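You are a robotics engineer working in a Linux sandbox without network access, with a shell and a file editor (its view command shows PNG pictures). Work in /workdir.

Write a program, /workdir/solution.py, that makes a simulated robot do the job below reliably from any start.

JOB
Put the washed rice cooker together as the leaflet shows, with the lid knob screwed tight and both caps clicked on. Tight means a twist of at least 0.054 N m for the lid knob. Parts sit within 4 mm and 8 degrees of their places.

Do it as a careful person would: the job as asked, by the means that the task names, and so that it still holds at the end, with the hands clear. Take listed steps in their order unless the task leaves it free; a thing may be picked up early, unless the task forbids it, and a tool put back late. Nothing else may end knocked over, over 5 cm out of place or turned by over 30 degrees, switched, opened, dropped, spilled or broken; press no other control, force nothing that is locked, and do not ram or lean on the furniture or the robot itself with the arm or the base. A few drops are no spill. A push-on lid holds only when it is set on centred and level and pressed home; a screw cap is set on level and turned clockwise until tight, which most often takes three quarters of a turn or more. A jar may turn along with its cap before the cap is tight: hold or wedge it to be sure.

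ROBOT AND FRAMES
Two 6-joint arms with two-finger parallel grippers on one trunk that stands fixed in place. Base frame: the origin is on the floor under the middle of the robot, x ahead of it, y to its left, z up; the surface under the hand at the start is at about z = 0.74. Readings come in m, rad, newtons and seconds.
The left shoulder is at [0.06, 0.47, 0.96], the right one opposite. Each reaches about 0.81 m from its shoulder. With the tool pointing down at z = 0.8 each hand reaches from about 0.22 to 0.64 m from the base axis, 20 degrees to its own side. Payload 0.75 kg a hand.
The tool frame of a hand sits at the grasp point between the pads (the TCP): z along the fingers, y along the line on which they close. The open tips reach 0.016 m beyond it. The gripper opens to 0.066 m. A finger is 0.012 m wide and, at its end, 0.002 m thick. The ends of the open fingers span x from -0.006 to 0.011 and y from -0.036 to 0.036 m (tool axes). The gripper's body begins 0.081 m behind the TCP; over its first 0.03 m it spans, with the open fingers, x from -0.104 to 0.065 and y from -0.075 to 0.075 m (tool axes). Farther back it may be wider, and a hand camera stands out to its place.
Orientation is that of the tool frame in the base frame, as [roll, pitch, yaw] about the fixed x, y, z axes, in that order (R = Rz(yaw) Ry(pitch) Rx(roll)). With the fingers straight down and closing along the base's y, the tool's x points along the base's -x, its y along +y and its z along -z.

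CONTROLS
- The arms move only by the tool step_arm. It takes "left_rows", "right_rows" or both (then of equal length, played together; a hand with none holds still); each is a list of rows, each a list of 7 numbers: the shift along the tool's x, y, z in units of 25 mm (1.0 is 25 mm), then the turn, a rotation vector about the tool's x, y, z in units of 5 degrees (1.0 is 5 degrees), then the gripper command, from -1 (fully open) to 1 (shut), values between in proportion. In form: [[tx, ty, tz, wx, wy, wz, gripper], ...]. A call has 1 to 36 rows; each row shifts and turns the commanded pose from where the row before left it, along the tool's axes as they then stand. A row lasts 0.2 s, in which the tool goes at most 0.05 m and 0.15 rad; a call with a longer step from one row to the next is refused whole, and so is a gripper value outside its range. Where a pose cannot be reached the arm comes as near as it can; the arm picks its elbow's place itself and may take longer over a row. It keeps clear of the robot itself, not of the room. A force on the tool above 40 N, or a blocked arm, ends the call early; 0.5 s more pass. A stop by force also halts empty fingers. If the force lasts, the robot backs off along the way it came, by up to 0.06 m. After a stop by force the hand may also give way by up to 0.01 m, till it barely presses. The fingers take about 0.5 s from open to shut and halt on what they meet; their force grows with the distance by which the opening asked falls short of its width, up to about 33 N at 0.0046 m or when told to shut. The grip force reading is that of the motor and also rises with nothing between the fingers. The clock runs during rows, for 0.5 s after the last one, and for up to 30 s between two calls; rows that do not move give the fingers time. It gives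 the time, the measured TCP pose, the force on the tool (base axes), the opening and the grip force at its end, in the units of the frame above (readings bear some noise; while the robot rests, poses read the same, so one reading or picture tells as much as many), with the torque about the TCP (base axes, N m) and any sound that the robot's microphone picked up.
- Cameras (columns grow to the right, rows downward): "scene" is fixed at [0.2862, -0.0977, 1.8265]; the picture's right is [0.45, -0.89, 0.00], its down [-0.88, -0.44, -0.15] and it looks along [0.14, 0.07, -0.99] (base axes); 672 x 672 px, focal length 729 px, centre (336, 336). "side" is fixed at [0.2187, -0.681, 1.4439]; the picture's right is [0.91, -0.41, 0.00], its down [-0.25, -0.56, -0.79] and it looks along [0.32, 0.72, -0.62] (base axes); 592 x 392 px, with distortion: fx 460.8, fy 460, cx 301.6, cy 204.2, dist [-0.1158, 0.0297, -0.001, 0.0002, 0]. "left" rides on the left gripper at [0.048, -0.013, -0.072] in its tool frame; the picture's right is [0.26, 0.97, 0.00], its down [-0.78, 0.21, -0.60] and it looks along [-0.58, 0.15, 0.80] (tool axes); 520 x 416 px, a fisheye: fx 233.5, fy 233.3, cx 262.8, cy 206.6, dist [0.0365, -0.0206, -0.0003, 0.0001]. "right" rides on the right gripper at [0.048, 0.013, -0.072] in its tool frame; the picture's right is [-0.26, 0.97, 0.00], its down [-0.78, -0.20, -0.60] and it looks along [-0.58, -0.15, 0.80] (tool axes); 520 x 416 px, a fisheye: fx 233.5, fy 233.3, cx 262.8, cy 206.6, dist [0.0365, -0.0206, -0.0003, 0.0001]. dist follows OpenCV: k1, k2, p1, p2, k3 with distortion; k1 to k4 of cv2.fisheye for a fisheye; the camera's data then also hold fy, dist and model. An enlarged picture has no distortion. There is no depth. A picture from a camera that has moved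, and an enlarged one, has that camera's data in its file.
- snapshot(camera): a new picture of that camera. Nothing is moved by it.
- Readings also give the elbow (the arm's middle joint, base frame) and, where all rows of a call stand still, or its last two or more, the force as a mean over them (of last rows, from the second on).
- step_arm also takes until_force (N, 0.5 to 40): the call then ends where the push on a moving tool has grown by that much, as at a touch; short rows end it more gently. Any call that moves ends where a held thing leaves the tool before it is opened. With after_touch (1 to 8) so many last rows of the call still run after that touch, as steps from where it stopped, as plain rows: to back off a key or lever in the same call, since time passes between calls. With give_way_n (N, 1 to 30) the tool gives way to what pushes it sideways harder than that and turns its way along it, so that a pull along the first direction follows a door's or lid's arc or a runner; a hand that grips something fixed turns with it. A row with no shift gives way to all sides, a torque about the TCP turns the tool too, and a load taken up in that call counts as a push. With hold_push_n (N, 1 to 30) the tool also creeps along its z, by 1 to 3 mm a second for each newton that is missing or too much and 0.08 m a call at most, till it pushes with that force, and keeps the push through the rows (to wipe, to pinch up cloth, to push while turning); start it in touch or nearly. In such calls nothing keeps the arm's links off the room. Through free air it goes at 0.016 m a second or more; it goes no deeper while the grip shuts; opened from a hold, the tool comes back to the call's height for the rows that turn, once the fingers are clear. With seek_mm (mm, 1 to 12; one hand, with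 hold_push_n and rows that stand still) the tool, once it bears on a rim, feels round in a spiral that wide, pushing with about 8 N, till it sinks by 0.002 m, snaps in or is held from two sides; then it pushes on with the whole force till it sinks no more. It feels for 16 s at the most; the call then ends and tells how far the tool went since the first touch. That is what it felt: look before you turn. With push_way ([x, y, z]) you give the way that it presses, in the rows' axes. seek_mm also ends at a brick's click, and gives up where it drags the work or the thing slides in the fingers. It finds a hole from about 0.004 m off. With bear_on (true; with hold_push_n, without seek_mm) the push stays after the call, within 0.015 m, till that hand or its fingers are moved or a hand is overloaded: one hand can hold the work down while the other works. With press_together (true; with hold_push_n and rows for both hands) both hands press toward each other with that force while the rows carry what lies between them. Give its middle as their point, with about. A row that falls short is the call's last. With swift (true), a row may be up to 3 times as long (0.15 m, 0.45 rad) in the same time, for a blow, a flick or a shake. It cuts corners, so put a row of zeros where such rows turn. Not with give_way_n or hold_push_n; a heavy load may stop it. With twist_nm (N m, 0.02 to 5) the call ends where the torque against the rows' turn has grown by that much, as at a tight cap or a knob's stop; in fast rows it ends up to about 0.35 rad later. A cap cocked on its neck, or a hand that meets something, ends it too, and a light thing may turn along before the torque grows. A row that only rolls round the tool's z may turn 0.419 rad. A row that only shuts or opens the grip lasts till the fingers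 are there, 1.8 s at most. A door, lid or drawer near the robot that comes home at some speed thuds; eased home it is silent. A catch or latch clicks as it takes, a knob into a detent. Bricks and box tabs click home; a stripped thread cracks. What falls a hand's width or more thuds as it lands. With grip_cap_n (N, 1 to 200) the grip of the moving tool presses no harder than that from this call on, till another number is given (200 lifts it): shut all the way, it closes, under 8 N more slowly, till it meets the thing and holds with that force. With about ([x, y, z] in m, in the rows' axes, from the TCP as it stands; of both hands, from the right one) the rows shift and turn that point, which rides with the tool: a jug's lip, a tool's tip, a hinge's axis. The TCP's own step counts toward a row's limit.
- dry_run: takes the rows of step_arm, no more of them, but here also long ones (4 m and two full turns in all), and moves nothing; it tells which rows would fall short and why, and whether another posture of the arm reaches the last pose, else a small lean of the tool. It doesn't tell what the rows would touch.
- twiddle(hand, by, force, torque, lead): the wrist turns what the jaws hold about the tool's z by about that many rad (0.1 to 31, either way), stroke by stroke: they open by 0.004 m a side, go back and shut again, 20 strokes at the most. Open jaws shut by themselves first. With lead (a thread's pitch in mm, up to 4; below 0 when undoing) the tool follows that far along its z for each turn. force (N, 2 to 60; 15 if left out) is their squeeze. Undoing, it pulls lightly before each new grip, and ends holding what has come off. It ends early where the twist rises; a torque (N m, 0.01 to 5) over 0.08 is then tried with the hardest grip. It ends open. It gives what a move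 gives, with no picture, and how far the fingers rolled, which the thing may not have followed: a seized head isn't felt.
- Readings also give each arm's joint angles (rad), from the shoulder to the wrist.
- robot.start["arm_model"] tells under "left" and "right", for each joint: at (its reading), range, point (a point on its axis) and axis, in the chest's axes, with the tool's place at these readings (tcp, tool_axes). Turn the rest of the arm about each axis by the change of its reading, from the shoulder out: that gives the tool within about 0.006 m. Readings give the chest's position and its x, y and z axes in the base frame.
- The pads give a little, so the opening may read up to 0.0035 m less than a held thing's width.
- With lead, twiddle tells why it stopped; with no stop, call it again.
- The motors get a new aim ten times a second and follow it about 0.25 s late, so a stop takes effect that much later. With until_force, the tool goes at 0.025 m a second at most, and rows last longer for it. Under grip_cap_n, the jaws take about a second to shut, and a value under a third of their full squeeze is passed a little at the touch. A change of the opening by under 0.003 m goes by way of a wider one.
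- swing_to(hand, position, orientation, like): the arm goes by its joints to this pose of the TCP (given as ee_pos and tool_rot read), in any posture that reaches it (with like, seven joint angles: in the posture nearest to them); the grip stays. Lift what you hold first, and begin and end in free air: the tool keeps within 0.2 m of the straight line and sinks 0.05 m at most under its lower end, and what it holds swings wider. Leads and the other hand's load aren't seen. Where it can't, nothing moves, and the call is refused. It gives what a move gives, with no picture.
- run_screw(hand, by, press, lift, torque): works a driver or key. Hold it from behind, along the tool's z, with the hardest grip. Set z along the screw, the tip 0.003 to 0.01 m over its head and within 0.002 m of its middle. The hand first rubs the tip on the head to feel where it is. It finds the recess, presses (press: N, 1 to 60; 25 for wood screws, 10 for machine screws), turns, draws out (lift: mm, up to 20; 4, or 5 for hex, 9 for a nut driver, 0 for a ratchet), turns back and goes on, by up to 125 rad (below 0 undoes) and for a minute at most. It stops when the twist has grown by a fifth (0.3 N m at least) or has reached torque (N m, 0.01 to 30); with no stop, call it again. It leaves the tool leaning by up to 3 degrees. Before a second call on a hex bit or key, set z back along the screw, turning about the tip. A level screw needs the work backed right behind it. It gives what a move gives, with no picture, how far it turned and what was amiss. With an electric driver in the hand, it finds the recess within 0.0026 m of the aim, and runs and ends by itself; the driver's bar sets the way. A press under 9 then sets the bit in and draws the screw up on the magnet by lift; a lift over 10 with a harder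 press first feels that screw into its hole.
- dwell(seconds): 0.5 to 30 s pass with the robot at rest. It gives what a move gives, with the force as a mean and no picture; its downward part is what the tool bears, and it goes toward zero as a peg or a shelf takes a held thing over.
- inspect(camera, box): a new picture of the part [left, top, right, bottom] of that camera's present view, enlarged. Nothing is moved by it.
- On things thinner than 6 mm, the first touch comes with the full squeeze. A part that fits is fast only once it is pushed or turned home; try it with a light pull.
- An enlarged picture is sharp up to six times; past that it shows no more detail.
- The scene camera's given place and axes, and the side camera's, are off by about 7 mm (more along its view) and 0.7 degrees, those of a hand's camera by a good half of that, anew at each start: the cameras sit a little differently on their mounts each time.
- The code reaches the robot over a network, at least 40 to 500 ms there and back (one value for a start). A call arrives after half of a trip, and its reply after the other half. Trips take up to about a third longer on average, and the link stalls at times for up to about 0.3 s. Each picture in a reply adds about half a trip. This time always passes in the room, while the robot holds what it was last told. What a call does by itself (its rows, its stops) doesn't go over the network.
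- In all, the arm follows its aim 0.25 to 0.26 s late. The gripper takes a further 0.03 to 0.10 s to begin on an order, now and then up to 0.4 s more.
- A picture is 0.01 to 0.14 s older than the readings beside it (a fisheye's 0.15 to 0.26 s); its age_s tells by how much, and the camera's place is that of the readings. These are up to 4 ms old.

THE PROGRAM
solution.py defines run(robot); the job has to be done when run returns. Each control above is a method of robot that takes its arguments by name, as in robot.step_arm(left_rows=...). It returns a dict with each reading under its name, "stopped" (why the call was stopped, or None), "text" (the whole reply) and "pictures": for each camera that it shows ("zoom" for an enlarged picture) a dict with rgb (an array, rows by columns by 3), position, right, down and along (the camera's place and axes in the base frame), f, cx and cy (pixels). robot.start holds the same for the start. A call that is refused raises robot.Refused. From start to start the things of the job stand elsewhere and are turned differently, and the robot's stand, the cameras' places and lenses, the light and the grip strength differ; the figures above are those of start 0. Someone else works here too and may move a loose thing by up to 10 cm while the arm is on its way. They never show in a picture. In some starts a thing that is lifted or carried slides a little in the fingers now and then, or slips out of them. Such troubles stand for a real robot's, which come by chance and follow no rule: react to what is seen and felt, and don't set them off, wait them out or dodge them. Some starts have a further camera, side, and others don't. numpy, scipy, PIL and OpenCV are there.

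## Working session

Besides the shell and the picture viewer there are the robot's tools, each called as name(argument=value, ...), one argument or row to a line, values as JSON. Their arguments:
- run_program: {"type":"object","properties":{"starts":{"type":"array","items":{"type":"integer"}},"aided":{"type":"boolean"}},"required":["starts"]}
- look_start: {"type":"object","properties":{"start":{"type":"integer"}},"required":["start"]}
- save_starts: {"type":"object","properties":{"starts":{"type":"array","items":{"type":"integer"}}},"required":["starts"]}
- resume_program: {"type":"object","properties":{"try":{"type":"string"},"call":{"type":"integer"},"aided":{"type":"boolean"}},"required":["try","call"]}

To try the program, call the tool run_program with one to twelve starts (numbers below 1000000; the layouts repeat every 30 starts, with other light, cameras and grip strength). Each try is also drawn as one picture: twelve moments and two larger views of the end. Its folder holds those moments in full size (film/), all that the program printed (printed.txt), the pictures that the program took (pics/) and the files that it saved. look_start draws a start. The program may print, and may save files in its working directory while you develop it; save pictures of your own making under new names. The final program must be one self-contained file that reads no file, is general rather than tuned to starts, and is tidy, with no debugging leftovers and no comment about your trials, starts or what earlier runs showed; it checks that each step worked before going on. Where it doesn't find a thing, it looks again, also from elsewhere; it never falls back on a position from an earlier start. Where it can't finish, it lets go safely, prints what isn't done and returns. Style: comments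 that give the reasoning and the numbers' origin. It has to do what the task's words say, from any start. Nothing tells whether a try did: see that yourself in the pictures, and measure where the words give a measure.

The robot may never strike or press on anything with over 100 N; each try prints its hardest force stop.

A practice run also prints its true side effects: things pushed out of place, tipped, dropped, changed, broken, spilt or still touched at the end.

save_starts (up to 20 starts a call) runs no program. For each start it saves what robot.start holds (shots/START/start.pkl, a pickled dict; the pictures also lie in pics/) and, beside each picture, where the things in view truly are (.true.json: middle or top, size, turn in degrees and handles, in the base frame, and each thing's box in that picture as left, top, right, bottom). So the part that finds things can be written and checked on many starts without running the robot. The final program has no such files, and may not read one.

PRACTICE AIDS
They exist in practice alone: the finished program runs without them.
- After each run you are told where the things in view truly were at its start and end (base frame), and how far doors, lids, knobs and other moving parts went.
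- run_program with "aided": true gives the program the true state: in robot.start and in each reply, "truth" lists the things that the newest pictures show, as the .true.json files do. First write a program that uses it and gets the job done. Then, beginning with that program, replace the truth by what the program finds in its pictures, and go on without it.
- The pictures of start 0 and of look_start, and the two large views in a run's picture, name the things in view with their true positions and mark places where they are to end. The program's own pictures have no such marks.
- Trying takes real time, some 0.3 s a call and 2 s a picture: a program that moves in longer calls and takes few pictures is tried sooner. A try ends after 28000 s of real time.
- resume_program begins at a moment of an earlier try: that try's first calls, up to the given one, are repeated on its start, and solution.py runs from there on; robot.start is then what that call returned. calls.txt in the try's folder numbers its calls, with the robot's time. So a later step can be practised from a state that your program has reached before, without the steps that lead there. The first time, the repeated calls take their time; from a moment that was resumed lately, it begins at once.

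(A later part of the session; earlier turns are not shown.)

```bash
cd /workdir; sed -n '/^\[76 /,/^\[131 /p' runs/049_start150/notes.txt | grep -v sink | cut -c1-200;  sed -n '/^\[388 /,/^\[410 /p' runs/049_start150/notes.txt | cut -c1-300; sed -n '/^\[78 /,/^\[113 /p' runs/049_start163/notes.txt | cut -c1-200
```

```text
[76 130s] check switch cap 0.65 [-0.3  0.1  0.  -1.5 -1.5  3.1]
[76 152s] ===== switch cap Lw26:0@-40>0@0 Lw26:45@0>45@75 Lw26:15@-105>15@0
[78 163s] look switch cap 0.6 189 [ -0.9  -0.4  -0.2   0.4 -12.7   8.9]
[83 166s] pick miss [ 0.1 -1.  -1.8  8.6 13.2 -6.4]
[84 167s] shut pad [-254.1  173.5    1.9] w 25.5 gf 24 F [ 0.9 -0.7  1. ] M [ 4. 11.  2.]
[85 169s] lifted pad [-255.3  173.7   31. ] w 25.5 gf 24 F [-1.1  0.7 -4.7] M [ -5. -13.   0.]
[90 176s] held 0.73 118 0.73 118 [ -0.5  -0.1   0.6  -9.2 -13.8   2.9]
[90 176s] room [0.4 0.4 0.4] free 6.8 elbow 1.35
[93 179s] peck 0 [0. 0.] hover [-0.1 -0.1 -3.   5.3  1.7  1.9]
[95 180s] open pad [-178.7   -8.8   11.2] w 41.6 gf 0 F [ 2.9 -4.3  1.9] M [11. 12.  2.]
[97 183s] look switch cap 0.67 159 [  0.    0.5  -0.2   1.4 -16.1  -6.3]
[97 187s] ===== switch cap Lw26:45@0>45@74 Lw26:15@-105>15@0
[99 191s] look switch cap 0.58 200 [-0.1 -0.2 -0.2  5.3 16.  12.3]
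[102 193s] pick miss [ 0.7  0.1 -2.  -4.7 -2.6  2.4]
[103 194s] shut pad [-177.8  -10.4   11.7] w 25.5 gf 24 F [-1.6  5.   3. ] M [10. -6.  5.]
[104 196s] lifted pad [-176.3  -13.1   44.1] w 25.5 gf 24 F [ 1.9 -7.3 -4.3] M [-12.   1. -11.]
[109 203s] held 0.62 137 0.77 128 [ -0.5  -0.1   0.1  25.4 -11.3   1.9]
[109 203s] room [0.1 0.1 0.1] free 2.5 elbow 1.07
[113 207s] peck 0 [0. 0.] hover [ 0.4 -0.3 -2.1 10.2  3.6  3.3]
[115 209s] open pad [-206.4   55.6   10.9] w 41.6 gf 0 F [ 2.  -5.3 -0.2] M [14.  7.  5.]
[117 210s] look switch cap 0.66 185 [  0.6  -0.3  -0.6 -16.2   0.2 -12. ]
[117 211s] ===== switch cap Lw26:15@-104>15@0
[119 214s] look switch cap 0.04 195 [ 4.4  2.7 -0.1 -0.  -0.1 81.1]
[119 214s] TROUBLE the switch cap is not where it should be
[123 218s] cooker 0.6 [-0.  -0.  -0.  -0.   0.  -0.1]
[125 221s] search switch cap [-194.   -14.     8.8] 0.78
[125 221s] hole switch cap [-0. -0. -1.] sight 0.98 dark -0.00
[127 223s] hole switch cap [ 0.3  1.  -0. ] sight 0.63 dark -0.04
[130 226s] hole switch cap [-0.3 -1.   0. ] sight 0.53 dark -0.06
[130 226s] ===== switch cap Lw26:15@-108>15@0
[132 228s] look switch cap 0.62 202 [-0.5 -0.2  0.4  5.2 -9.1  6.5]
[140 233s] pick miss [-0.3 -1.3 -0.3 -1.4  6.8 -1.5]
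[141 234s] shut pad [-192.4  -14.7   11.5] w 25.5 gf 24 F [-2.4  3.6  0.6] M [14.  7. -5.]
[142 235s] lifted pad [-193.8  -13.7   41.1] w 25.5 gf 23 F [-0.7  1.4 -4.2] M [-10.  -8.   2.]
[150 245s] held 0.72 132 0.72 132 [-1.6  0.1  1.3 16.6 17.4 -3. ]
[150 245s] base cooker 0.41 523 [-0.3 -0.5 -0.2 -0.2 -2.6 -0.7]
[150 245s] room [0.4 0.4 0.5] free 5.6 elbow 1.27
[155 250s] peck 0 [0. 0.] hover [ -0.   -0.4 -10.    7.8   2.9   1. ]
[161 259s] held 0.63 136 0.63 136 [ 0.6 -0.5 -1.1 26.  -6.4  7.9]
[161 259s] tipping 0.49/0.3 0.28/0.1 0.18/2.9 0.18/8.7 0.12/13.9
[161 259s] left [0.4 0.8 1.5]
[162 260s] open pad [-100.    -0.9   55.6] w 41.6 gf 0 F [ 2.3 -3.8  1.6] M [10. 14.  6.]
[164 262s] look switch cap 0.63 196 [  0.2   0.3   1.5  11.3 -45.   29.2]
[166 266s] cooker 0.6 [-0.  -0.  -0.  -0.   0.   0.1]
[166 266s] press Lw0:15@0>15@0
[172 271s] push 4 [-0.  -1.2 -0.5  1.6  2.   0.5]
[172 271s]  pad [-94.4   1.2  66.4] w 4.9 gf 0 F [-2.9  4.3  4.8] M [-13.  -1.  -1.]
[173 272s] push 7 [ 0.3 -0.9  1.3  2.4 -1.   0.7]
[173 272s]  pad [-94.7   0.8  64.6] w 4.9 gf 0 F [-7.5  7.8  7.7] M [-8.  1. -2.]
[174 273s] push 10 [ 1.4 -0.4  3.9 -1.7 -4.8  1.6]
[174 273s]  pad [-95.9   0.4  62. ] w 4.9 gf 0 F [-9.1  8.1  9.6] M [10. 18.  0.]
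[175 275s]    >> None heard: snap
[175 275s] push 13 [0.5 0.8 4.7 3.4 0.1 4.7]
[175 275s]  pad [-94.9  -0.8  61.2] w 5.5 gf 2 F [-9.1  6.5 14.2] M [26. 23.  9.]
[176 279s] FIT switch cap True {'switch cap'}
[176 279s]    truth switch cap switch ca [419.  54. 801.] y-90.0 t0; rice cook [501.  65. 802.] y-90.0 t0;
[176 279s] SAVED s1.pkl after call 176
[178 281s] cooker 0.6 [ 0.2 -0.1 -0.  -0.   0.   2.1]
[179 282s] check drip cup 0.63 [ 0.   0.  -0.   0.8 -0.9 -1.6]
[179 282s] ===== drip cup Lw40:0@37>0@0
[181 284s] look drip cup 0.56 350 [-0.2 -0.2 -0.4  2.5 -0.6  2.6]
[181 284s] mouth drip cup facing 0.94 86 0.78
[186 288s] pick miss [ 0.1  0.2 -0.3  1.1  2.5 -2. ]
[187 289s] shut pad [-164.3  106.9   27.9] w 39.0 gf 24 F [ 1.2 -2.   4. ] M [-16.  -3.  -1.]
[188 290s] lifted pad [-165.3  108.2   58.9] w 39.0 gf 24 F [-0.8  0.9 -4.6] M [ -8. -10.   1.]
[194 300s] held 0.46 284 0.46 284 [ 1.3 -0.4  1.6 22.1 61.9  8. ]
[194 300s] base cooker 0.5 511 [ 0.1  0.2 -0.6  0.5  0.2  0.4]
[194 300s] room [0.4 0.4 0.4] free 7.6 elbow 0.95
[198 305s] peck 0 [0. 0.] hover [ -0.4   0.6 -18.6 -19.8 -31.8   5. ]
[208 314s] peck 1 [0.1 0.6] hover [  0.4  -0.  -20.8 -19.9 -29.9  -0.1]
[219 325s] peck 2 [-0.5 -0.3] hover [  0.   -0.2 -20.3 -17.8 -28.9   1.7]
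[230 338s] held 0.43 289 0.52 300 [ -1.5   0.5   4.2 -12.5 -44.3  -9.4]
[230 338s] base cooker 0.38 571 [ 0.   1.  -0.8  1.8 -0.3  3.2]
[230 338s] room [0.4 0.4 0.4] free 11.3 elbow 1.05
[232 340s] peck 0 [0. 0.] hover [ -0.5   0.3 -17.5   3.7   5.4  -0.9]
[248 359s] peck 3 [ 0.8 -0.5] hover [ -0.2  -0.8 -14.2  -5.6  -3.3   0.7]
[256 368s] held 0.45 274 0.45 274 [ -0.1  -0.1  -0.8  -2.5 -21.6  -2.5]
[256 369s] tipping 0.45/0.2 0.31/0.5 0.18/4.2 0.11/8.1 0.07/15.8
[256 369s] left [-0.8 -0.1  2.9]
[257 370s] open pad [ -0.6 102.1  85.7] w 55.9 gf 0 F [-6.1  4.5 -0.5] M [-12.  -9.  -3.]
[259 372s] look drip cup 0.57 283 [  0.4   0.2   0.   -3.9   8.4 -23.6]
[259 372s] mouth drip cup facing 0.94 86 0.84
[259 372s] FIT drip cup True {'switch cap'}
[259 372s]    truth drip cup drip cup [516. 156. 819.] y-91.0 t0; rice cook [502.  66. 802.] y-90.0 t0;
[259 372s] SAVED s2.pkl after call 259
[261 374s] cooker 0.58 [ 0.5  0.8 -0.  -0.   0.   5.2]
[262 375s] check inner pot 0.43 [ 0.3 -0.1  0.   0.2 -0.8 -0. ]
[262 375s] ===== inner pot Lw7:11@-119>12@-74
[264 377s] look inner pot 0.56 161 [-0.1  0.3  0.1 -0.   0.5  0. ]
[269 381s] pick miss [ 0.1  0.2 -1.8 -0.1 -2.3  2.3]
[270 382s] shut pad [ 51.4 277.9  71.5] w 6.2 gf 24 F [ 3.  -0.3  1.1] M [-3. 18. -1.]
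[271 383s] lifted pad [ 48.2 280.   95.8] w 6.0 gf 24 F [-1.1  0.1 -5.7] M [  1. -22.   3.]
[277 392s] held 0.51 143 0.51 143 [  -1.9    9.6    3.7 -106.3  -13.3   -8.2]
[277 392s] base cooker 0.45 416 [ 0.1 -0.3  0.1 -1.2 -0.9  1.3]
[277 392s] room [0.5 0.6 0.6] free 4.2 elbow 0.96
[279 394s] peck 0 [0. 0.] hover [ -0.5   0.2 -63.  -37.1 -34.8   4.3]
[289 404s] open pad [-14.7  58.9 114. ] w 14.0 gf 0 F [ 4.  -3.1  1.3] M [-9. -7.  5.]
[291 406s] look inner pot 0.53 147 [ 0.1 -0.  -0.3 -4.6 -4.7 -0. ]
[291 406s] FIT inner pot True {'switch cap'}
[291 406s]    truth inner pot inner pot [517.  54. 834.] y-44.0 t0; rice cook [502.  66. 802.] y-90.0 t0;
[291 406s] SAVED s3.pkl after call 291
[293 408s] cooker 0.59 [ 0.5  0.7 -0.  -0.   0.   5.3]
[294 409s] check steam basket 0.52 [ 0.2 -0.1  0.   0.7 -0.3  0. ]
[294 409s] ===== steam basket Lw16:22@-89>22@-44
[297 412s] look steam basket 0.54 469 [-0.3 -0.1 -0.6 -4.3  2.9 -0. ]
[301 415s] pick miss [-0.8  0.3 -1.9 -4.9  6.6 -3. ]
[302 416s] shut pad [-145.3  224.3   29.1] w 14.8 gf 24 F [2.4 0.  1.9] M [ -4.  30. -13.]
[303 418s] lifted pad [-146.1  223.8   59.5] w 14.8 gf 24 F [-1.   0.6 -5.4] M [ -5. -13.   4.]
[309 427s] held 0.49 158 0.49 158 [ 0.5 -0.3  0.2  8.1  3.9 -3.3]
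[309 427s] base inner pot 0.56 36 [ 0.1  0.6 -0.1 -1.1 -1.2 -0. ]
[309 427s] room [0.4 0.4 0.5] free 30.0 elbow 0.96
[313 431s] peck 0 [0. 0.] hover [ -0.1  -0.1 -26.4  -1.2  -1.3   3. ]
[320 439s] open pad [  3.1  -1.9 129.7] w 32.0 gf 0 F [ 0.5 -0.9  0.6] M [ -4. -14.  -4.]
[323 441s] look steam basket 0.52 454 [-0.3  0.2 -0.3 -4.2 -0.1  0. ]
[323 441s] FIT steam basket True {'switch cap'}
[323 441s]    truth steam basket steam bas [519.  53. 867.] y-45.0 t0; rice cook [502.  66. 802.] y-90.0 t0;
[323 441s] SAVED s4.pkl after call 323
[325 445s] cooker 0.6 [ 0.5  0.7 -0.  -0.   0.   5.4]
[326 446s] check lid 0.45 [ 0.4 -0.1 -0.  -0.4 -0.5 -1.5]
[326 447s] ===== lid Rw5:34@-14>45@78 Lw5:30@-86>30@3
[329 452s] look lid 0.34 674 [ 1.2 -0.6 -1.4 -3.2 -9.2 -9.8]
[338 464s] pick miss [-1.8  2.6  0.5  0.5  8.  -6.7]
[339 466s] shut pad [ 112.6 -234.3   33.6] w 4.9 gf 24 F [ 1.6 -0.3  3.2] M [6. 0. 7.]
[340 473s] lifted pad [ 108.5 -235.4   55.2] w 4.9 gf 24 F [ 2.4  0.8 -5.9] M [  4. -12.   9.]
[342 481s] held 0.32 289 0.32 290 [ 0.2  0.1  0.2 -0.6 -8.   5.6]
[349 504s] held 0.34 295 0.34 295 [ 0.1  0.1  0.  -4.3 -0.8 -0.1]
[349 504s] base steam basket 0.59 57 [-0.7  0.4 -0.  -1.5 -2.2 -0. ]
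[349 504s] room [0.2 0.2 0.2] free 13.4 elbow 0.70
[351 508s] peck 0 [0. 0.] hover [-0.   0.5 -9.   5.5 -3.3  3.1]
[354 513s] open pad [  2.5   2.3 155.7] w 20.8 gf 0 F [-4.2 -3.6 -1.1] M [12. -4. -8.]
[357 515s] look lid 0.41 609 [-0.  -0.4 -0.6  9.8  2.3  1.2]
[359 518s] cooker 0.59 [ 0.5  0.7 -0.  -0.   0.   5.4]
[360 519s] check lid 0.59 [ 0.5 -0.3 -0.  -1.2  0.6  0.7]
[360 519s] ===== lid Lw5:29@-87>30@3
[363 522s] look lid 0.46 621 [  0.2  -0.6   0.1 -10.4  -2.1   1.4]
[368 527s] pick miss [-0.4 -0.7  0.4 -2.2 -3.3  0.9]
[369 530s] shut pad [  2.8  -0.8 155.1] w 4.7 gf 24 F [0.  0.2 1. ] M [ 1. -5.  2.]
[370 533s] lifted pad [  1.3   0.6 179. ] w 4.7 gf 24 F [-0.3  0.  -5.8] M [-9. -8.  3.]
[371 534s] held 0.47 198 0.47 198 [-0.   0.1 -0.  -4.5  0.4  2.9]
[377 543s] held 0.48 164 0.48 164 [ 0.3 -0.   0.4  3.4 -6.5 -2.3]
[377 543s] base steam basket 0.59 28 [-0.3  0.1 -0.8  1.6 -4.5  0. ]
[377 543s] room [0.4 0.4 0.4] free 13.1 elbow 0.87
[382 547s] peck 0 [0. 0.] hover [ 0.2 -0.2 -7.3 -1.  -0.8  2.5]
[385 553s] open pad [  2.4  -1.6 155.3] w 20.8 gf 0 F [ 4.7 -7.5  3.8] M [ 6. 13.  8.]
[388 558s] look lid 0.44 614 [ 0.1  3.8 -0.1 -2.2  2.   0.2]
[388 558s] FIT lid True {'switch cap'}
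[388 558s]    truth lid cooker li [518.  57. 889.] y-87.0 t0; rice cook [502.  66. 802.] y-90.0 t0;
[388 558s] SAVED s5.pkl after call 388
[390 561s] cooker 0.6 [ 0.5  0.7 -0.  -0.   0.   5.2]
[391 562s] check lid knob 0.49 [ 0.1 -0.  -0.  -0.1  1.3 -4.1]
[391 562s] ===== lid knob Lw32:21@50>75@-102
[393 566s] look lid knob 0.5 150 [ 0.3 -0.3  1.3 -0.5  5.1  0.1]
[396 567s]    >> None left hand out of reach, approached as far as the arm can: row 1 (row 1: the arm would meet the robot's body; short by 0.005 m and 0.0 rad)
[396 567s] TROUBLE the arm fell short
[400 572s] cooker 0.6 [ 0.5  0.7 -0.  -0.   0.   5.3]
[402 574s] search lid knob [-250.   -32.    13.2] 0.42
[404 576s] hole lid knob [1.  0.1 0. ] sight 0.54 dark 0.02
[404 577s] ===== lid knob Lw32:7@6>82@2
[407 582s] look lid knob 0.4 154 [ 0.5 -0.5  0.5 -1.   8.3 -0.4]
[412 585s] pick miss [-0.2  0.3 -0.1 11.9  3.5 -0. ]
[413 586s] shut pad [-256.1  -33.     6.3] w 30.4 gf 24 F [ 1.7 -4.2  2. ] M [18. -2.  6.]
[414 588s] lifted pad [-258.1  -32.6   35.3] w 30.4 gf 24 F [-0.2  0.7 -3.7] M [-15.  -8.  -1.]
[419 599s] held 0.44 129 0.44 129 [-0.2  0.1  0.4 -1.8 -8.1 11.1]
[419 599s] base lid 0.4 236 [ 1.3 -0.  -0.3 -2.6  5.2 -2.3]
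[419 599s] room [0.4 0.4 0.4] free 10.1 elbow 1.44
[427 608s] peck 0 [0. 0.] hover [ 0.1  0.1 -9.5  2.  -5.8  3.7]
[434 618s] held 0.43 102 0.44 101 [ -0.2   0.1   0.3  -0.2 -10.2   1.7]
[434 618s] left [-0.9  0.7  0.5]
[435 620s] open pad [  3.6   4.3 162.3] w 48.4 gf 0 F [ 1.2 -2.9  0.9] M [  1. -10.   8.]
[437 622s] look lid knob 0.52 106 [  1.2   0.2   0.1  -0.4 -13.8   0. ]
[439 627s] lid 0.46 3.0932829972569027
[439 627s] strokes left 3 -109.99999999999999 lean 35.00000000000003
[447 638s] push pad [  3.2   3.9 165.2] w 31.2 gf 24 F [-3.7  3.4  7.1] M [-21.   2.  -7.]
[448 652s] turn pad [  0.4   0.7 165. ] w 31.2 gf 24 F [-9.8  6.5  3.8] M [  0. -44.   7.]
[458 663s] push pad [  0.3  -0.1 165.4] w 30.4 gf 24 F [-7.7  9.5  5. ] M [11. 28.  4.]
[459 675s] turn pad [ -0.    2.  165.3] w 30.4 gf 24 F [-9.3  5.2  2.6] M [-12. -51.  10.]
[467 686s] push pad [  0.4   1.5 165.5] w 30.7 gf 24 F [-5.4  6.   5.4] M [-2.  7.  4.]
[468 702s] turn pad [ -0.3  -0.3 165.2] w 30.7 gf 24 F [-9.6  5.6  2.2] M [-18. -33.   9.]
[472 709s] lid 0.47 -1.7675865922681953
[472 709s] TURNED [-331.4   -4.9  326.5   -2.1] centre [-1.4 -0.3]
[472 709s]    truth  lid knob [515.  55. 910.] y-16.0 t0; cooker li [515.  55. 889.] y-92.0 t0; steam bas [517.  56. 867.] y-46.0 t0; inner pot [518.  55. 834.] y-44.0 t0; rice cook [502.  66. 802.] y
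[472 710s] strokes left 3 -109.99999999999999 lean 35.00000000000003
[479 719s] push pad [  0.6   0.7 166.9] w 30.9 gf 24 F [ 2.2 -7.8 14.1] M [13. 25. 11.]
[480 729s] turn pad [  0.2   1.3 166.7] w 30.9 gf 24 F [-9.6  5.9  3.7] M [ -6. -39.  12.]
[490 740s] push pad [  1.4   0.7 166.3] w 30.4 gf 24 F [-1.5  0.5  5. ] M [19. 27. 16.]
[491 756s] turn pad [ -0.9   0.2 166.1] w 30.4 gf 24 F [-9.   5.4  2.9] M [ -3. -43.  11.]
[500 765s] push pad [  1.   -0.2 165.1] w 30.7 gf 23 F [ 0.4 -3.4 10.9] M [-11.   9.   2.]
[501 780s] turn pad [ -0.9   0.2 164.7] w 30.7 gf 24 F [-9.9  6.   3.6] M [ -2. -24.   7.]
[505 785s] lid 0.45 -5.404559377457178
[505 785s] TURNED [-331.    -3.6  653.8   -5.7] centre [-2.3  0.5]
[505 785s]    truth  lid knob [514.  56. 909.] y14.0 t0; cooker li [514.  56. 889.] y-95.0 t0; steam bas [516.  56. 867.] y-47.0 t0; inner pot [518.  55. 834.] y-44.0 t0; rice cook [502.  66. 802.] y-
[505 785s] strokes left 3 -109.99999999999999 lean 35.00000000000003
[513 792s] push pad [ -1.2   1.2 166. ] w 30.9 gf 24 F [-3.5  2.3  9.1] M [16.  6. 14.]
[514 804s] turn pad [  0.6   1.1 166. ] w 30.9 gf 24 F [-8.6  5.   3. ] M [ -7. -42.   9.]
[522 813s] push pad [  0.4   0.8 166.5] w 30.4 gf 24 F [-1.9  0.2  8.6] M [13. 25. 12.]
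[523 825s] turn pad [  0.7   0.2 166.1] w 30.4 gf 24 F [-10.3   7.    4.4] M [  4. -32.  12.]
[530 835s] push pad [  0.1   0.5 166.3] w 30.7 gf 24 F [-7.6  8.3  6.5] M [-27.  -1.  -7.]
[531 848s] turn pad [  0.1  -0.5 166.2] w 30.7 gf 24 F [-11.2   7.3   3.7] M [ -6. -27.   7.]
[535 854s] lid 0.47 -13.071446551121202
[535 854s] TURNED [-330.9   -7.7  977.   -13.4] centre [-1.  -0.8]
[535 854s]    truth  lid knob [516.  54. 908.] y43.0 t0; cooker li [516.  54. 889.] y-103.0 t0; steam bas [516.  56. 867.] y-47.0 t0; inner pot [519.  55. 834.] y-45.0 t0; rice cook [502.  66. 802.] y
[535 854s] strokes left 1 -107.9589766874787 lean 35.00000000000003
[537 857s] look lid knob 0.52 112 [ 0.1 -0.  -0.7 -2.3 10.6  0. ]
[542 863s] push pad [ -1.1   0.5 165.8] w 30.9 gf 24 F [ 1.  -3.9  8.3] M [ -6.   4. -10.]
[543 876s] turn pad [  0.2   3.2 165.9] w 30.9 gf 24 F [-10.2   7.2   1.4] M [-11. -32.  15.]
[543 876s]    centre [ 0.4 -1.6  0.   4.7 -5.5 -7. ]
[544 878s]    centre [-2.7 -0.1 -0.   7.4  3.4 -5.1]
[545 880s]    centre [-0.6 -0.7  0.   2.2 -3.2  0.2]
[550 888s] lid 0.47 -21.199872899958077
[550 888s] TURNED [-108.1   -8.1 1077.1  -21.5] centre [-0.   0.6]
[550 888s]    truth  lid knob [516.  56. 908.] y-65.0 t0; cooker li [516.  56. 889.] y-111.0 t0; steam bas [517.  56. 867.] y-47.0 t0; inner pot [519.  55. 834.] y-45.0 t0; rice cook [502.  66. 802.] 
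[550 888s] strokes left 1 30.5050436225889 lean 35.00000000000003
[552 892s] look lid knob 0.49 112 [ 0.1 -0.  -0.2  8.9  3.7 -0. ]
[558 900s] push pad [ -0.3   1.3 167. ] w 30.4 gf 24 F [-5.1  4.4 -0. ] M [-14. -13.   2.]
[559 906s] turn pad [  1.3   0.1 167.4] w 30.4 gf 24 F [-5.1  5.7 -0.3] M [ 4. 16.  6.]
< truncated lines 216-796 >
....8 gf 28 F [-4.6  4.6  7. ] M [-23.  -6. -16.]
[484 842s] turn pad [  1.6  -1.6 164.6] w 30.8 gf 28 F [-8.   4.4  4.9] M [  2. -29.  25.]
[488 847s] lid 0.45 -23.459182003435238
[488 847s] TURNED [-111.8  -12.5 1072.3  -23.5] centre [ 2.6 -2.5]
[488 847s]    truth  lid knob [569.  51. 908.] y-44.0 t0; cooker li [569.  51. 889.] y-113.0 t0; steam bas [568.  53. 867.] y-50.0 t0; inner pot [567.  53. 834.] y26.0 t0; rice cook [551.  65. 802.] y
[488 847s] strokes left 1 32.46737337993818 lean 45.0
[490 850s] look lid knob 0.51 112 [-0.4  0.3 -0.2 10.5 -5.3  0. ]
[498 858s] push pad [  2.7  -1.9 165.7] w 30.2 gf 28 F [-5.2  3.4  0.2] M [-9. -8. 12.]
[499 864s] turn pad [ -0.9   1.3 165.6] w 30.2 gf 28 F [-6.4  7.4  0. ] M [-20.   0.  -9.]
[503 869s] lid 0.46 8.791072240781237
[503 869s] TURNED [  32.6   32.3 1072.     8.8] centre [-0.5  1. ]
[503 870s]    truth  lid knob [565.  55. 908.] y-11.0 t0; cooker li [565.  55. 889.] y-82.0 t0; steam bas [567.  54. 867.] y-47.0 t0; inner pot [567.  53. 834.] y26.0 t0; rice cook [551.  65. 802.] y-
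[503 870s] strokes left 1 -10.782880864278281 lean 45.0
[505 872s] look lid knob 0.45 113 [-0.4  0.2  0.2  6.1  6.3  0. ]
[511 882s] push pad [  0.8   0.9 165.9] w 30.6 gf 28 F [-8.1  7.2 10.2] M [ -2. -11.   5.]
[512 891s] turn pad [  0.5  -0.6 166. ] w 30.6 gf 28 F [-6.1  4.7  7.6] M [ -6. -31.  17.]
[512 891s]    centre [-1.1  1.2  0.   8.2 -8.5 -9.2]
[513 893s]    centre [-0.9  1.3  0.   5.3 -8.8 -8.6]
[514 895s]    centre [  0.4   0.2   0.   -6.8 -17.1   0.5]
[518 901s] lid 0.46 -1.3089102948214746
[518 901s] TURNED [ -10.8  -10.1 1072.6   -1.3] centre [-0.2 -0.2]
[518 901s]    truth  lid knob [566.  54. 908.] y-22.0 t0; cooker li [566.  54. 889.] y-92.0 t0; steam bas [567.  54. 867.] y-48.0 t0; inner pot [567.  53. 834.] y26.0 t0; rice cook [552.  65. 802.] y-
[518 901s] FIT lid knob True {'lid knob', 'switch cap'}
[518 901s]    truth lid knob lid knob [566.  54. 908.] y-22.0 t0; rice cook [552.  65. 802.] y-90.0 t0;
[518 901s] SAVED s6.pkl after call 518
[519 902s] cooker 0.56 [ 0.3 -0.2  0.   0.  -0.  -0.7]
[520 903s] check vent cap 0.53 [-0.   0.  -0.  -0.8  0.4  0. ]
[520 906s] handy {np.float64(-1.0471975511965976): np.float64(11.739330731804781), np.float64(1.0471975511965976): np.float64(9.183704870691727), np.float64(-1.5707963267948966): np.float64(11.5547896
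[521 908s] lid 0.44 -1.349220321934902
[521 908s] strokes left 1 100.30923018896212 lean 45.0
[523 911s] look lid knob 0.48 112 [-0.5  0.3  0.2  4.9 14.8 -0. ]
[529 917s] push pad [ -0.9   0.7 165. ] w 30.6 gf 28 F [-2.   0.7  0.5] M [6. 0. 1.]
[530 925s] turn pad [ -0.8  -1.1 166.5] w 30.4 gf 28 F [-7.9 10.7 -2.2] M [-18.   3. -10.]
[534 929s] lid 0.49 99.09843583874415
[534 929s] TURNED [  99.9  100.4 1073.2   99.1] centre [-0.6 -1.3]
[534 929s]    truth  lid knob [566.  52. 908.] y78.0 t0; cooker li [566.  52. 889.] y8.0 t0; steam bas [567.  53. 867.] y-46.0 t0; inner pot [567.  53. 834.] y26.0 t0; rice cook [552.  65. 802.] y-90.
[534 929s] strokes left 1 -11.138425971716906 lean 45.0
[536 932s] look lid knob 0.44 113 [-0.1  0.4  0.4 -1.   4.3  0. ]
[542 938s] push pad [  1.   -1.8 166. ] w 30.4 gf 28 F [-8.   6.5 10.6] M [ 1. -8.  0.]
[543 946s] turn pad [  1.   -1.4 165.8] w 30.4 gf 28 F [-7.6  5.5  7.5] M [ -3. -24.  19.]
[543 946s]    centre [ -0.5   1.4   0.    1.1   0.6 -10.4]
[544 949s]    centre [-0.   0.7  0.  -5.5 -5.5 -0.1]
[544 949s]    centre [-0.   0.7  0.  -5.5 -5.5 -0.1]
[548 953s] lid 0.49 87.66524515258286
[548 953s] TURNED [ -11.2  -11.4 1072.9   87.7] centre [-0.  -0.5]
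[548 953s]    truth  lid knob [566.  53. 908.] y67.0 t0; cooker li [566.  53. 889.] y-3.0 t0; steam bas [567.  53. 867.] y-48.0 t0; inner pot [567.  53. 834.] y26.0 t0; rice cook [552.  65. 802.] y-90
[548 953s] ===== vent cap Lw19:22@-15>22@-47
[550 956s] look vent cap 0.59 84 [ 0.4  0.2 -1.2  4.2 -4.4  0. ]
[555 958s] pick miss [ 0.8  0.6 -1.5  8.1 -3.2  5.3]
[556 959s] shut pad [-246.5  -35.4    1.9] w 17.8 gf 28 F [ 1.3 -2.3  1.5] M [18.  2.  9.]
[557 961s] lifted pad [-248.5  -34.5   28.6] w 17.8 gf 28 F [-0.1  0.7 -4.4] M [-18.  -9.  -9.]
[562 969s] held 0.61 60 0.61 60 [ -0.5   0.2   0.6 -19.5  16.7   8.5]
[562 969s] base lid 0.5 326 [  0.3  -0.2  -1.1 -13.5   0.8  -2.3]
[562 969s] room [0.4 0.4 0.4] free 4.0 elbow 0.84
[571 979s] peck 0 [0. 0.] hover [  0.2  -0.1 -10.2 -11.3 -11.1   4.7]
[572 980s]    sink [-1.5  1.8 -9.6 -2.  -5.9  1.5] balk 3.1 Fz 2.3
[573 981s]    sink [-0.7  0.5 -8.1 -5.3 -9.7  1.5] balk 0.0 Fz 1.5
[574 982s]    sink [ -0.2  -0.1  -4.8  -8.7 -13.4  -0.6] balk 0.2 Fz 5.1
[575 985s]    sink [  0.9  -0.5  -2.3 -10.6 -15.7   1.4] balk 1.0 Fz 1.9
[576 988s]    sink [ -0.4   0.2  -0.8 -10.1  -6.9   0.9] balk 1.8 Fz 2.1
[578 990s] held 0.62 60 0.62 60 [ 0.1 -0.  -0.2 -9.6 -3.3  5.5]
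[578 990s] left [ 0.3  0.1 -0.6]
[579 992s] open pad [  1.9  37.6 156.2] w 34.7 gf 0 F [ 5.2 -3.5  2.1] M [13. 17. -3.]
[581 994s] look vent cap 0.57 74 [-0.4  0.5 -2.4 25.4 22.7  0. ]
[581 995s] press Lw0:60@-92>60@-92
[587 1000s] push 4 [-0.3  1.   0.6  2.8 -9.6  3.7]
[587 1000s]  pad [  2.5  36.  165.8] w 3.4 gf 0 F [-9.6  3.8  3.5] M [ 7. -5. 15.]
[588 1002s] push 7 [-0.7  1.   0.7  7.6 -6.4  5.4]
[588 1002s]  pad [  3.   35.9 165.7] w 3.4 gf 0 F [-7.   1.9  5.4] M [  1. -11.  14.]
[589 1003s] push 10 [ -0.5   0.5   1.    5.4 -14.8  13.2]
[589 1003s]  pad [  2.7  36.4 165.4] w 3.4 gf 0 F [-9.3  2.8  6.7] M [-12.  -8.  19.]
[590 1005s] push 13 [-0.3  0.4  1.5  4.8 -9.4 15.7]
[590 1005s]  pad [  2.6  36.5 164.9] w 3.4 gf 0 F [-3.5  0.2  8.5] M [-12. -11.  20.]
[591 1007s]    >> None heard: snap
[591 1007s] push 16 [  0.1  -0.2   2.1   5.1 -11.4  20.1]
[591 1007s]  pad [  2.1  37.2 164.3] w 3.4 gf 0 F [-5.9  1.3 11.3] M [ -7. -11.  16.]
[594 1013s] lid 0.49 87.18997463355281
[594 1013s] LID 87.22996476652557 0.7909500314000112
[594 1013s]    truth  lid knob [565.  54. 908.] y67.0 t0; cooker li [565.  54. 889.] y-3.0 t0; steam bas [567.  54. 867.] y-48.0 t0; inner pot [567.  53. 834.] y26.0 t0; rice cook [552.  65. 802.] y-9
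[595 1014s] lid 0.49 87.18321679459547
[595 1014s] strokes left 1 -89.22320692756824 lean 45.0
[597 1017s] look lid knob 0.53 112 [ 0.1 -0.2 -0.  -0.9  0.6 -0. ]
[604 1024s] push pad [  1.2   0.4 163.6] w 31.0 gf 28 F [-6.4  4.5 10.7] M [-5.  6.  9.]
[605 1037s] turn pad [  2.    0.6 162.6] w 30.2 gf 28 F [-8.6  5.   6.6] M [-12. -25.  14.]
[605 1037s]    centre [ -1.6  -2.2   0.   11.3 -12.1  -3.5]
[606 1040s]    centre [ -1.6  -1.9   0.    1.4 -11.4  -2.6]
[607 1042s]    centre [-1.4 -1.5  0.   2.  -9.2  0.3]
[612 1049s] lid 0.51 10.931423919534819
[612 1049s] TURNED [ -88.8  -76.3 1085.5   11. ] centre [ 1.9 -0.2]
[612 1049s]    truth  lid knob [568.  54. 908.] y-9.0 t0; cooker li [568.  54. 889.] y-79.0 t0; steam bas [568.  52. 867.] y-93.0 t0; inner pot [568.  53. 834.] y-3.0 t0; rice cook [552.  65. 802.] y-
[612 1050s] strokes left 1 -18.971414052507594 lean 45.0
[614 1052s] look lid knob 0.48 112 [0.  0.1 0.  4.7 2.9 0. ]
[621 1059s] push pad [  2.9  -0.8 165.9] w 30.4 gf 28 F [-7.2  6.7 10.8] M [  1. -15.   7.]
[622 1069s] turn pad [  0.9  -0.5 165.6] w 30.4 gf 28 F [-7.2  4.9  7.8] M [  3. -36.  22.]
[622 1069s]    centre [-0.7  0.5  0.   6.4 -5.8 -8.7]
[623 1071s]    centre [-0.4  0.3  0.  -2.1 -7.8 -6.1]
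[623 1071s]    centre [-0.4  0.3  0.  -2.1 -7.8 -6.1]
[627 1075s] lid 0.5 -7.7451855794054865
[627 1075s] TURNED [ -18.3  -18.7 1085.1   -7.7] centre [ 0.3 -0.3]
[627 1075s]    truth  lid knob [567.  54. 908.] y-28.0 t0; cooker li [567.  54. 889.] y-98.0 t0; steam bas [567.  53. 867.] y-97.0 t0; inner pot [568.  53. 834.] y-5.0 t0; rice cook [552.  65. 802.] y
[627 1076s] strokes left 1 16.705195446432718 lean 45.0
[629 1078s] look lid knob 0.47 113 [-0.6  0.3  0.2  6.8  0.1 -0. ]
[634 1083s] push pad [  0.2   0.6 165. ] w 30.4 gf 28 F [ 1.3 -0.9  1.4] M [15. 12. -6.]
[635 1090s] turn pad [ -0.7  -1.7 165.3] w 30.4 gf 28 F [-5.8  6.9 -1. ] M [-15.  -4.  -7.]
[639 1095s] lid 0.51 8.407559988173444
[639 1095s] TURNED [  16.8   16.2 1084.5    8.4] centre [-0.  -2.2]
[639 1095s]    truth  lid knob [566.  52. 908.] y-12.0 t0; cooker li [566.  52. 889.] y-82.0 t0; steam bas [567.  53. 867.] y-97.0 t0; inner pot [568.  53. 834.] y-4.0 t0; rice cook [552.  65. 802.] y
[639 1095s] strokes left 1 -8.447550121146223 lean 45.0
[641 1098s] look lid knob 0.48 112 [-0.5  0.1  0.3 -2.5  6.5 -0. ]
[647 1106s] push pad [  1.1  -3.3 165.8] w 30.4 gf 28 F [-7.8  6.5 11. ] M [-8. 12. -2.]
[648 1114s] turn pad [  0.9  -1.7 166.1] w 30.6 gf 28 F [-7.4  5.2  7.4] M [ -2. -24.  17.]
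[648 1114s]    centre [-0.6  1.3  0.   3.5 -7.4  1.4]
[649 1116s]    centre [ -0.1   0.7   0.   -4.6 -13.9   6.5]
[649 1116s]    centre [ -0.1   0.7   0.   -4.6 -13.9   6.5]
[653 1121s] lid 0.51 -0.38814359392037695
[653 1121s] TURNED [  -8.8   -8.8 1084.5   -0.3] centre [-0.3 -0.7]
[653 1121s]    truth  lid knob [566.  53. 908.] y-21.0 t0; cooker li [566.  53. 889.] y-90.0 t0; steam bas [567.  53. 867.] y-97.0 t0; inner pot [568.  53. 834.] y-5.0 t0; rice cook [552.  65. 802.] y
[653 1121s] FIT vent cap True {'lid knob', 'switch cap', 'vent cap'}
[653 1121s]    truth vent cap vent cap [604.  53. 900.] y-64.0 t0; rice cook [552.  65. 802.] y-90.0 t0;
[653 1121s] SAVED s7.pkl after call 653
[654 1122s] cooker 0.57 [ 0.4 -0.3  0.   0.  -0.  -2.1]
[655 1123s] check paddle holder 0.53 [ 0.2 -0.2 -0.  -0.6  0.2  0.5]
[655 1123s] ===== paddle holder Rw20:0@-96>0@0 Rw56:45@-14>45@89
[657 1126s] look paddle holder 0.53 503 [ 0.3 -0.1 -0.7  1.1 -4.4  0.3]
[657 1126s] mouth paddle holder facing 0.91 108 0.82
[662 1129s] pick miss [-0.1  0.7 -0.5 -1.   2.1 -0.2]
[663 1130s] shut pad [-231.1 -116.6   32.3] w 18.9 gf 28 F [1.9 2.9 5.5] M [-15.   3.   2.]
[664 1132s] lifted pad [-231.7 -117.9   59.7] w 18.9 gf 28 F [-0.1 -0.7 -4.6] M [ 12. -11.   1.]
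[669 1138s] held 0.57 393 0.57 396 [-0.2 -0.2 -0.1 11.1 -2.8 -5.6]
[669 1138s] room [0.4 0.4 0.4] free 26.9 elbow 1.21
[672 1141s] peck 0 [0. 0.] hover [-0.1  0.1 -1.2 -6.7  5.9  5.5]
[673 1141s]    sink [  0.1   0.2   0.1 -10.1   7.9  -3.6] balk 0.9 Fz 0.0
[674 1142s] open pad [-154.  -137.6   32.6] w 35.8 gf 0 F [1.5 2.1 0.4] M [-16.   6.  -1.]
[676 1144s] look paddle holder 0.6 505 [-0.6 -0.4 -0.7  4.4  1.2  7.4]
[676 1144s] mouth paddle holder facing 0.90 108 0.87
[676 1144s] ===== paddle holder Rw56:44@-14>45@89
[678 1147s] look paddle holder 0.62 453 [ 0.4 -0.2 -0.  -3.3 -2.1  0.3]
[678 1147s] mouth paddle holder facing 0.97 108 0.79
[684 1150s] pick miss [-0.2  0.2 -1.  -6.3 -1.4 -1.2]
[685 1151s] shut pad [-149.9 -119.    32.7] w 55.3 gf 28 F [0.2 0.2 0.8] M [ 3.  4. -3.]
[686 1153s] lifted pad [-151.2 -119.    59.5] w 55.3 gf 27 F [ 2.6  5.6 -4.8] M [13. -2. 13.]
[694 1166s] held 0.64 437 0.64 437 [ 0.7  0.4 -0.4 -7.9  6.  -3.6]
[694 1166s] base cooker 0.58 422 [-0.1  0.8 -0.3  1.2  4.7  5.6]
[694 1166s] room [0.1 0.2 0.2] free 17.3 elbow 0.78
[697 1170s] peck 0 [0. 0.] hover [ -1.    0.3 -31.6  -0.3   8.1   1.1]
[698 1171s]    sink [ -0.5  -0.5 -29.7   1.7   9.6   4.3] balk 1.6 Fz 1.3
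[699 1172s]    sink [ -0.1  -0.9 -27.   -5.3   4.2  13.5] balk 0.8 Fz 3.1
[700 1173s]    sink [ -0.4  -1.4 -26.8 -10.3   3.7  15.7] balk 4.2 Fz 7.9
[701 1175s]    sink [ -0.6  -1.5 -26.7 -11.7  14.8   9. ] balk 7.6 Fz 9.2
[706 1181s] peck 1 [ 0.1 -0.6] hover [ -0.3  -0.3 -29.3  -5.2   6.2   8.7]
[707 1182s]    sink [  0.4   0.1 -26.6  -5.    6.2   6.6] balk 0.8 Fz 0.8
[708 1183s]    sink [  0.6  -0.1 -25.1   3.   11.    2.5] balk 2.1 Fz 1.0
[709 1185s]    sink [  1.    0.  -11.9   0.2  -1.    2.3] balk 0.0 Fz 2.0
[710 1187s]    sink [ 1.1 -0.  -2.2  3.3 -6.   1.3] balk 0.0 Fz 0.9
[711 1189s]    sink [-0.1 -0.9  0.3 -1.3  1.2  4.1] balk 0.7 Fz 1.1
[713 1192s] held 0.64 435 0.64 435 [-0.  -0.   0.  -0.2 -0.1 -0.2]
[713 1192s] tipping 0.58/0.4 0.16/3.2 0.11/5.9 0.13/9.9 0.10/14.4
[713 1192s] left [-0.4  0.3  0.2]
[714 1198s] open pad [   1.3 -100.6   81.3] w 66.1 gf 0 F [-1.3 -0.6  1.2] M [-1.  5.  3.]
[716 1200s] look paddle holder 0.61 457 [-0.1  0.2 -1.6 42.6  3.5 -1.8]
[716 1200s] mouth paddle holder facing 0.98 108 0.83
[716 1200s] FIT paddle holder True {'lid knob', 'switch cap', 'vent cap'}
[716 1200s]    truth paddle holder paddle ho [567. -43. 821.] y-90.0 t2; rice cook [552.  65. 802.] y-90.0 t0;
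[716 1200s] SAVED s8.pkl after call 716
[718 1203s] cooker 0.57 [ 0.5 -0.4  0.   0.  -0.  -1.9]
[719 1204s] check paddle 0.32 [ 0.8 -1.5 -0.   0.5  0.2  5.6]
[719 1204s] ===== paddle Rw9:44@0>45@0
[721 1208s] look paddle 0.38 185 [-0.6  0.7 -0.   8.5  7.6  3.7]
[726 1211s] pick miss [  0.4  -0.4  -1.5  -7.7 -16.2  -2.6]
[727 1212s] shut pad [-159.8 -275.7   95.2] w 7.9 gf 28 F [-0.1  0.6  1.4] M [3. 1. 2.]
[728 1215s] lifted pad [-159.8 -277.3  148. ] w 7.9 gf 28 F [ 0.1 -0.  -4.8] M [14. -1. 15.]
[735 1225s] held 0.37 132 0.37 132 [ 1.5 -0.8  1.4 19.6 16.  -9.2]
[735 1225s] base paddle holder 0.7 18 [ 0.5 -1.1 -0.1  5.7  3.  -3.3]
[735 1225s] room [0.3 0.3 0.3] free 27.4 elbow 0.84
[738 1230s] peck 0 [0. 0.] hover [  0.1   0.7 -42.5   0.8  -2.2   1.5]
[739 1231s]    sink [ -1.   -1.6 -40.4  -5.8   2.8  -2.9] balk 1.4 Fz 2.3
[740 1232s]    sink [ -0.9  -1.2 -40.   -4.3   2.7  -1.6] balk 0.0 Fz 1.0
[741 1233s]    sink [ -0.3  -0.1 -39.2  -1.4   0.6  -0.9] balk 0.0 Fz -0.4
[742 1234s]    sink [  0.2   2.  -35.7   7.6   0.2  -3.1] balk 0.0 Fz 6.1
[743 1236s]    sink [ -2.3   0.2 -35.8  -4.3  10.2   2.8] balk 10.0 Fz 6.3
[746 1240s] peck 1 [-1.2 -0.2] hover [ -0.2   0.2 -39.8   4.4   0.4   6.6]
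[747 1240s]    sink [  0.2  -2.  -36.2   0.7  -2.5  -3.9] balk 0.0 Fz 1.4
[748 1241s]    sink [ -1.4  -1.3 -34.5  -3.    0.4  -0.5] balk 1.8 Fz 1.1
[749 1243s]    sink [  1.4  -0.1 -22.2   5.6  -3.5  -2.2] balk 0.0 Fz 2.7
[750 1245s]    sink [  0.2  -0.3 -11.9   0.   -3.    3.5] balk 0.0 Fz 2.1
[751 1247s]    sink [ 0.6 -0.2 -5.4 -0.9 -3.3  2.4] balk 0.7 Fz 2.6
[752 1248s]    sink [-0.1 -0.3 -2.2  1.6  0.4 -6.9] balk 0.2 Fz 1.7
[753 1250s]    sink [-0.5 -0.5 -0.6 -1.4  0.4 -7.7] balk 1.6 Fz 1.9
[755 1253s] held 0.4 130 0.4 130 [-0.5 -0.7 -0.1 -1.8 -5.8 11.6]
[755 1253s] left [-0.4 -0.4  0.2]
[756 1256s] open pad [   0.3 -104.2  147.3] w 24.8 gf 0 F [2.  2.7 0.5] M [-5. 10. -9.]
[759 1260s] green 0.09706439
[759 1261s] paddle 0.37 [ -3.   -0.8  -0.1  21.3  -1.7 -31.5]
[759 1261s] FIT paddle True {'lid knob', 'switch cap', 'vent cap'}
[759 1261s]    truth paddle rice padd [564. -51. 876.] y-91.0 t1; rice cook [552.  65. 802.] y-90.0 t0;
[759 1261s] SAVED s9.pkl after call 759
[760 1262s] cooker 0.57 [ 0.5 -0.4  0.   0.  -0.  -1.8]
[761 1263s] check switch cap 0.66 [-0.1 -0.   0.   1.5  2.8 -3.4]
[762 1264s] check drip cup 0.62 [ 0.2  0.   0.  -0.5 -0.   0.4]
[763 1265s] check lid knob 0.61 [-0.1  0.1 -0.   1.  -0.7  0. ]
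[764 1265s] check vent cap 0.52 [ 0.4  0.2 -0.   0.3  0.7  0. ]
[765 1266s] check paddle holder 0.43 [-1.6 -0.3 -0.  -0.4 -2.  -8.9]
[766 1267s] green 0.038825758
[766 1267s] paddle 0.38 [ -3.   -0.8  -0.1  21.5  -1.3 -31.7]
[766 1267s] end
```

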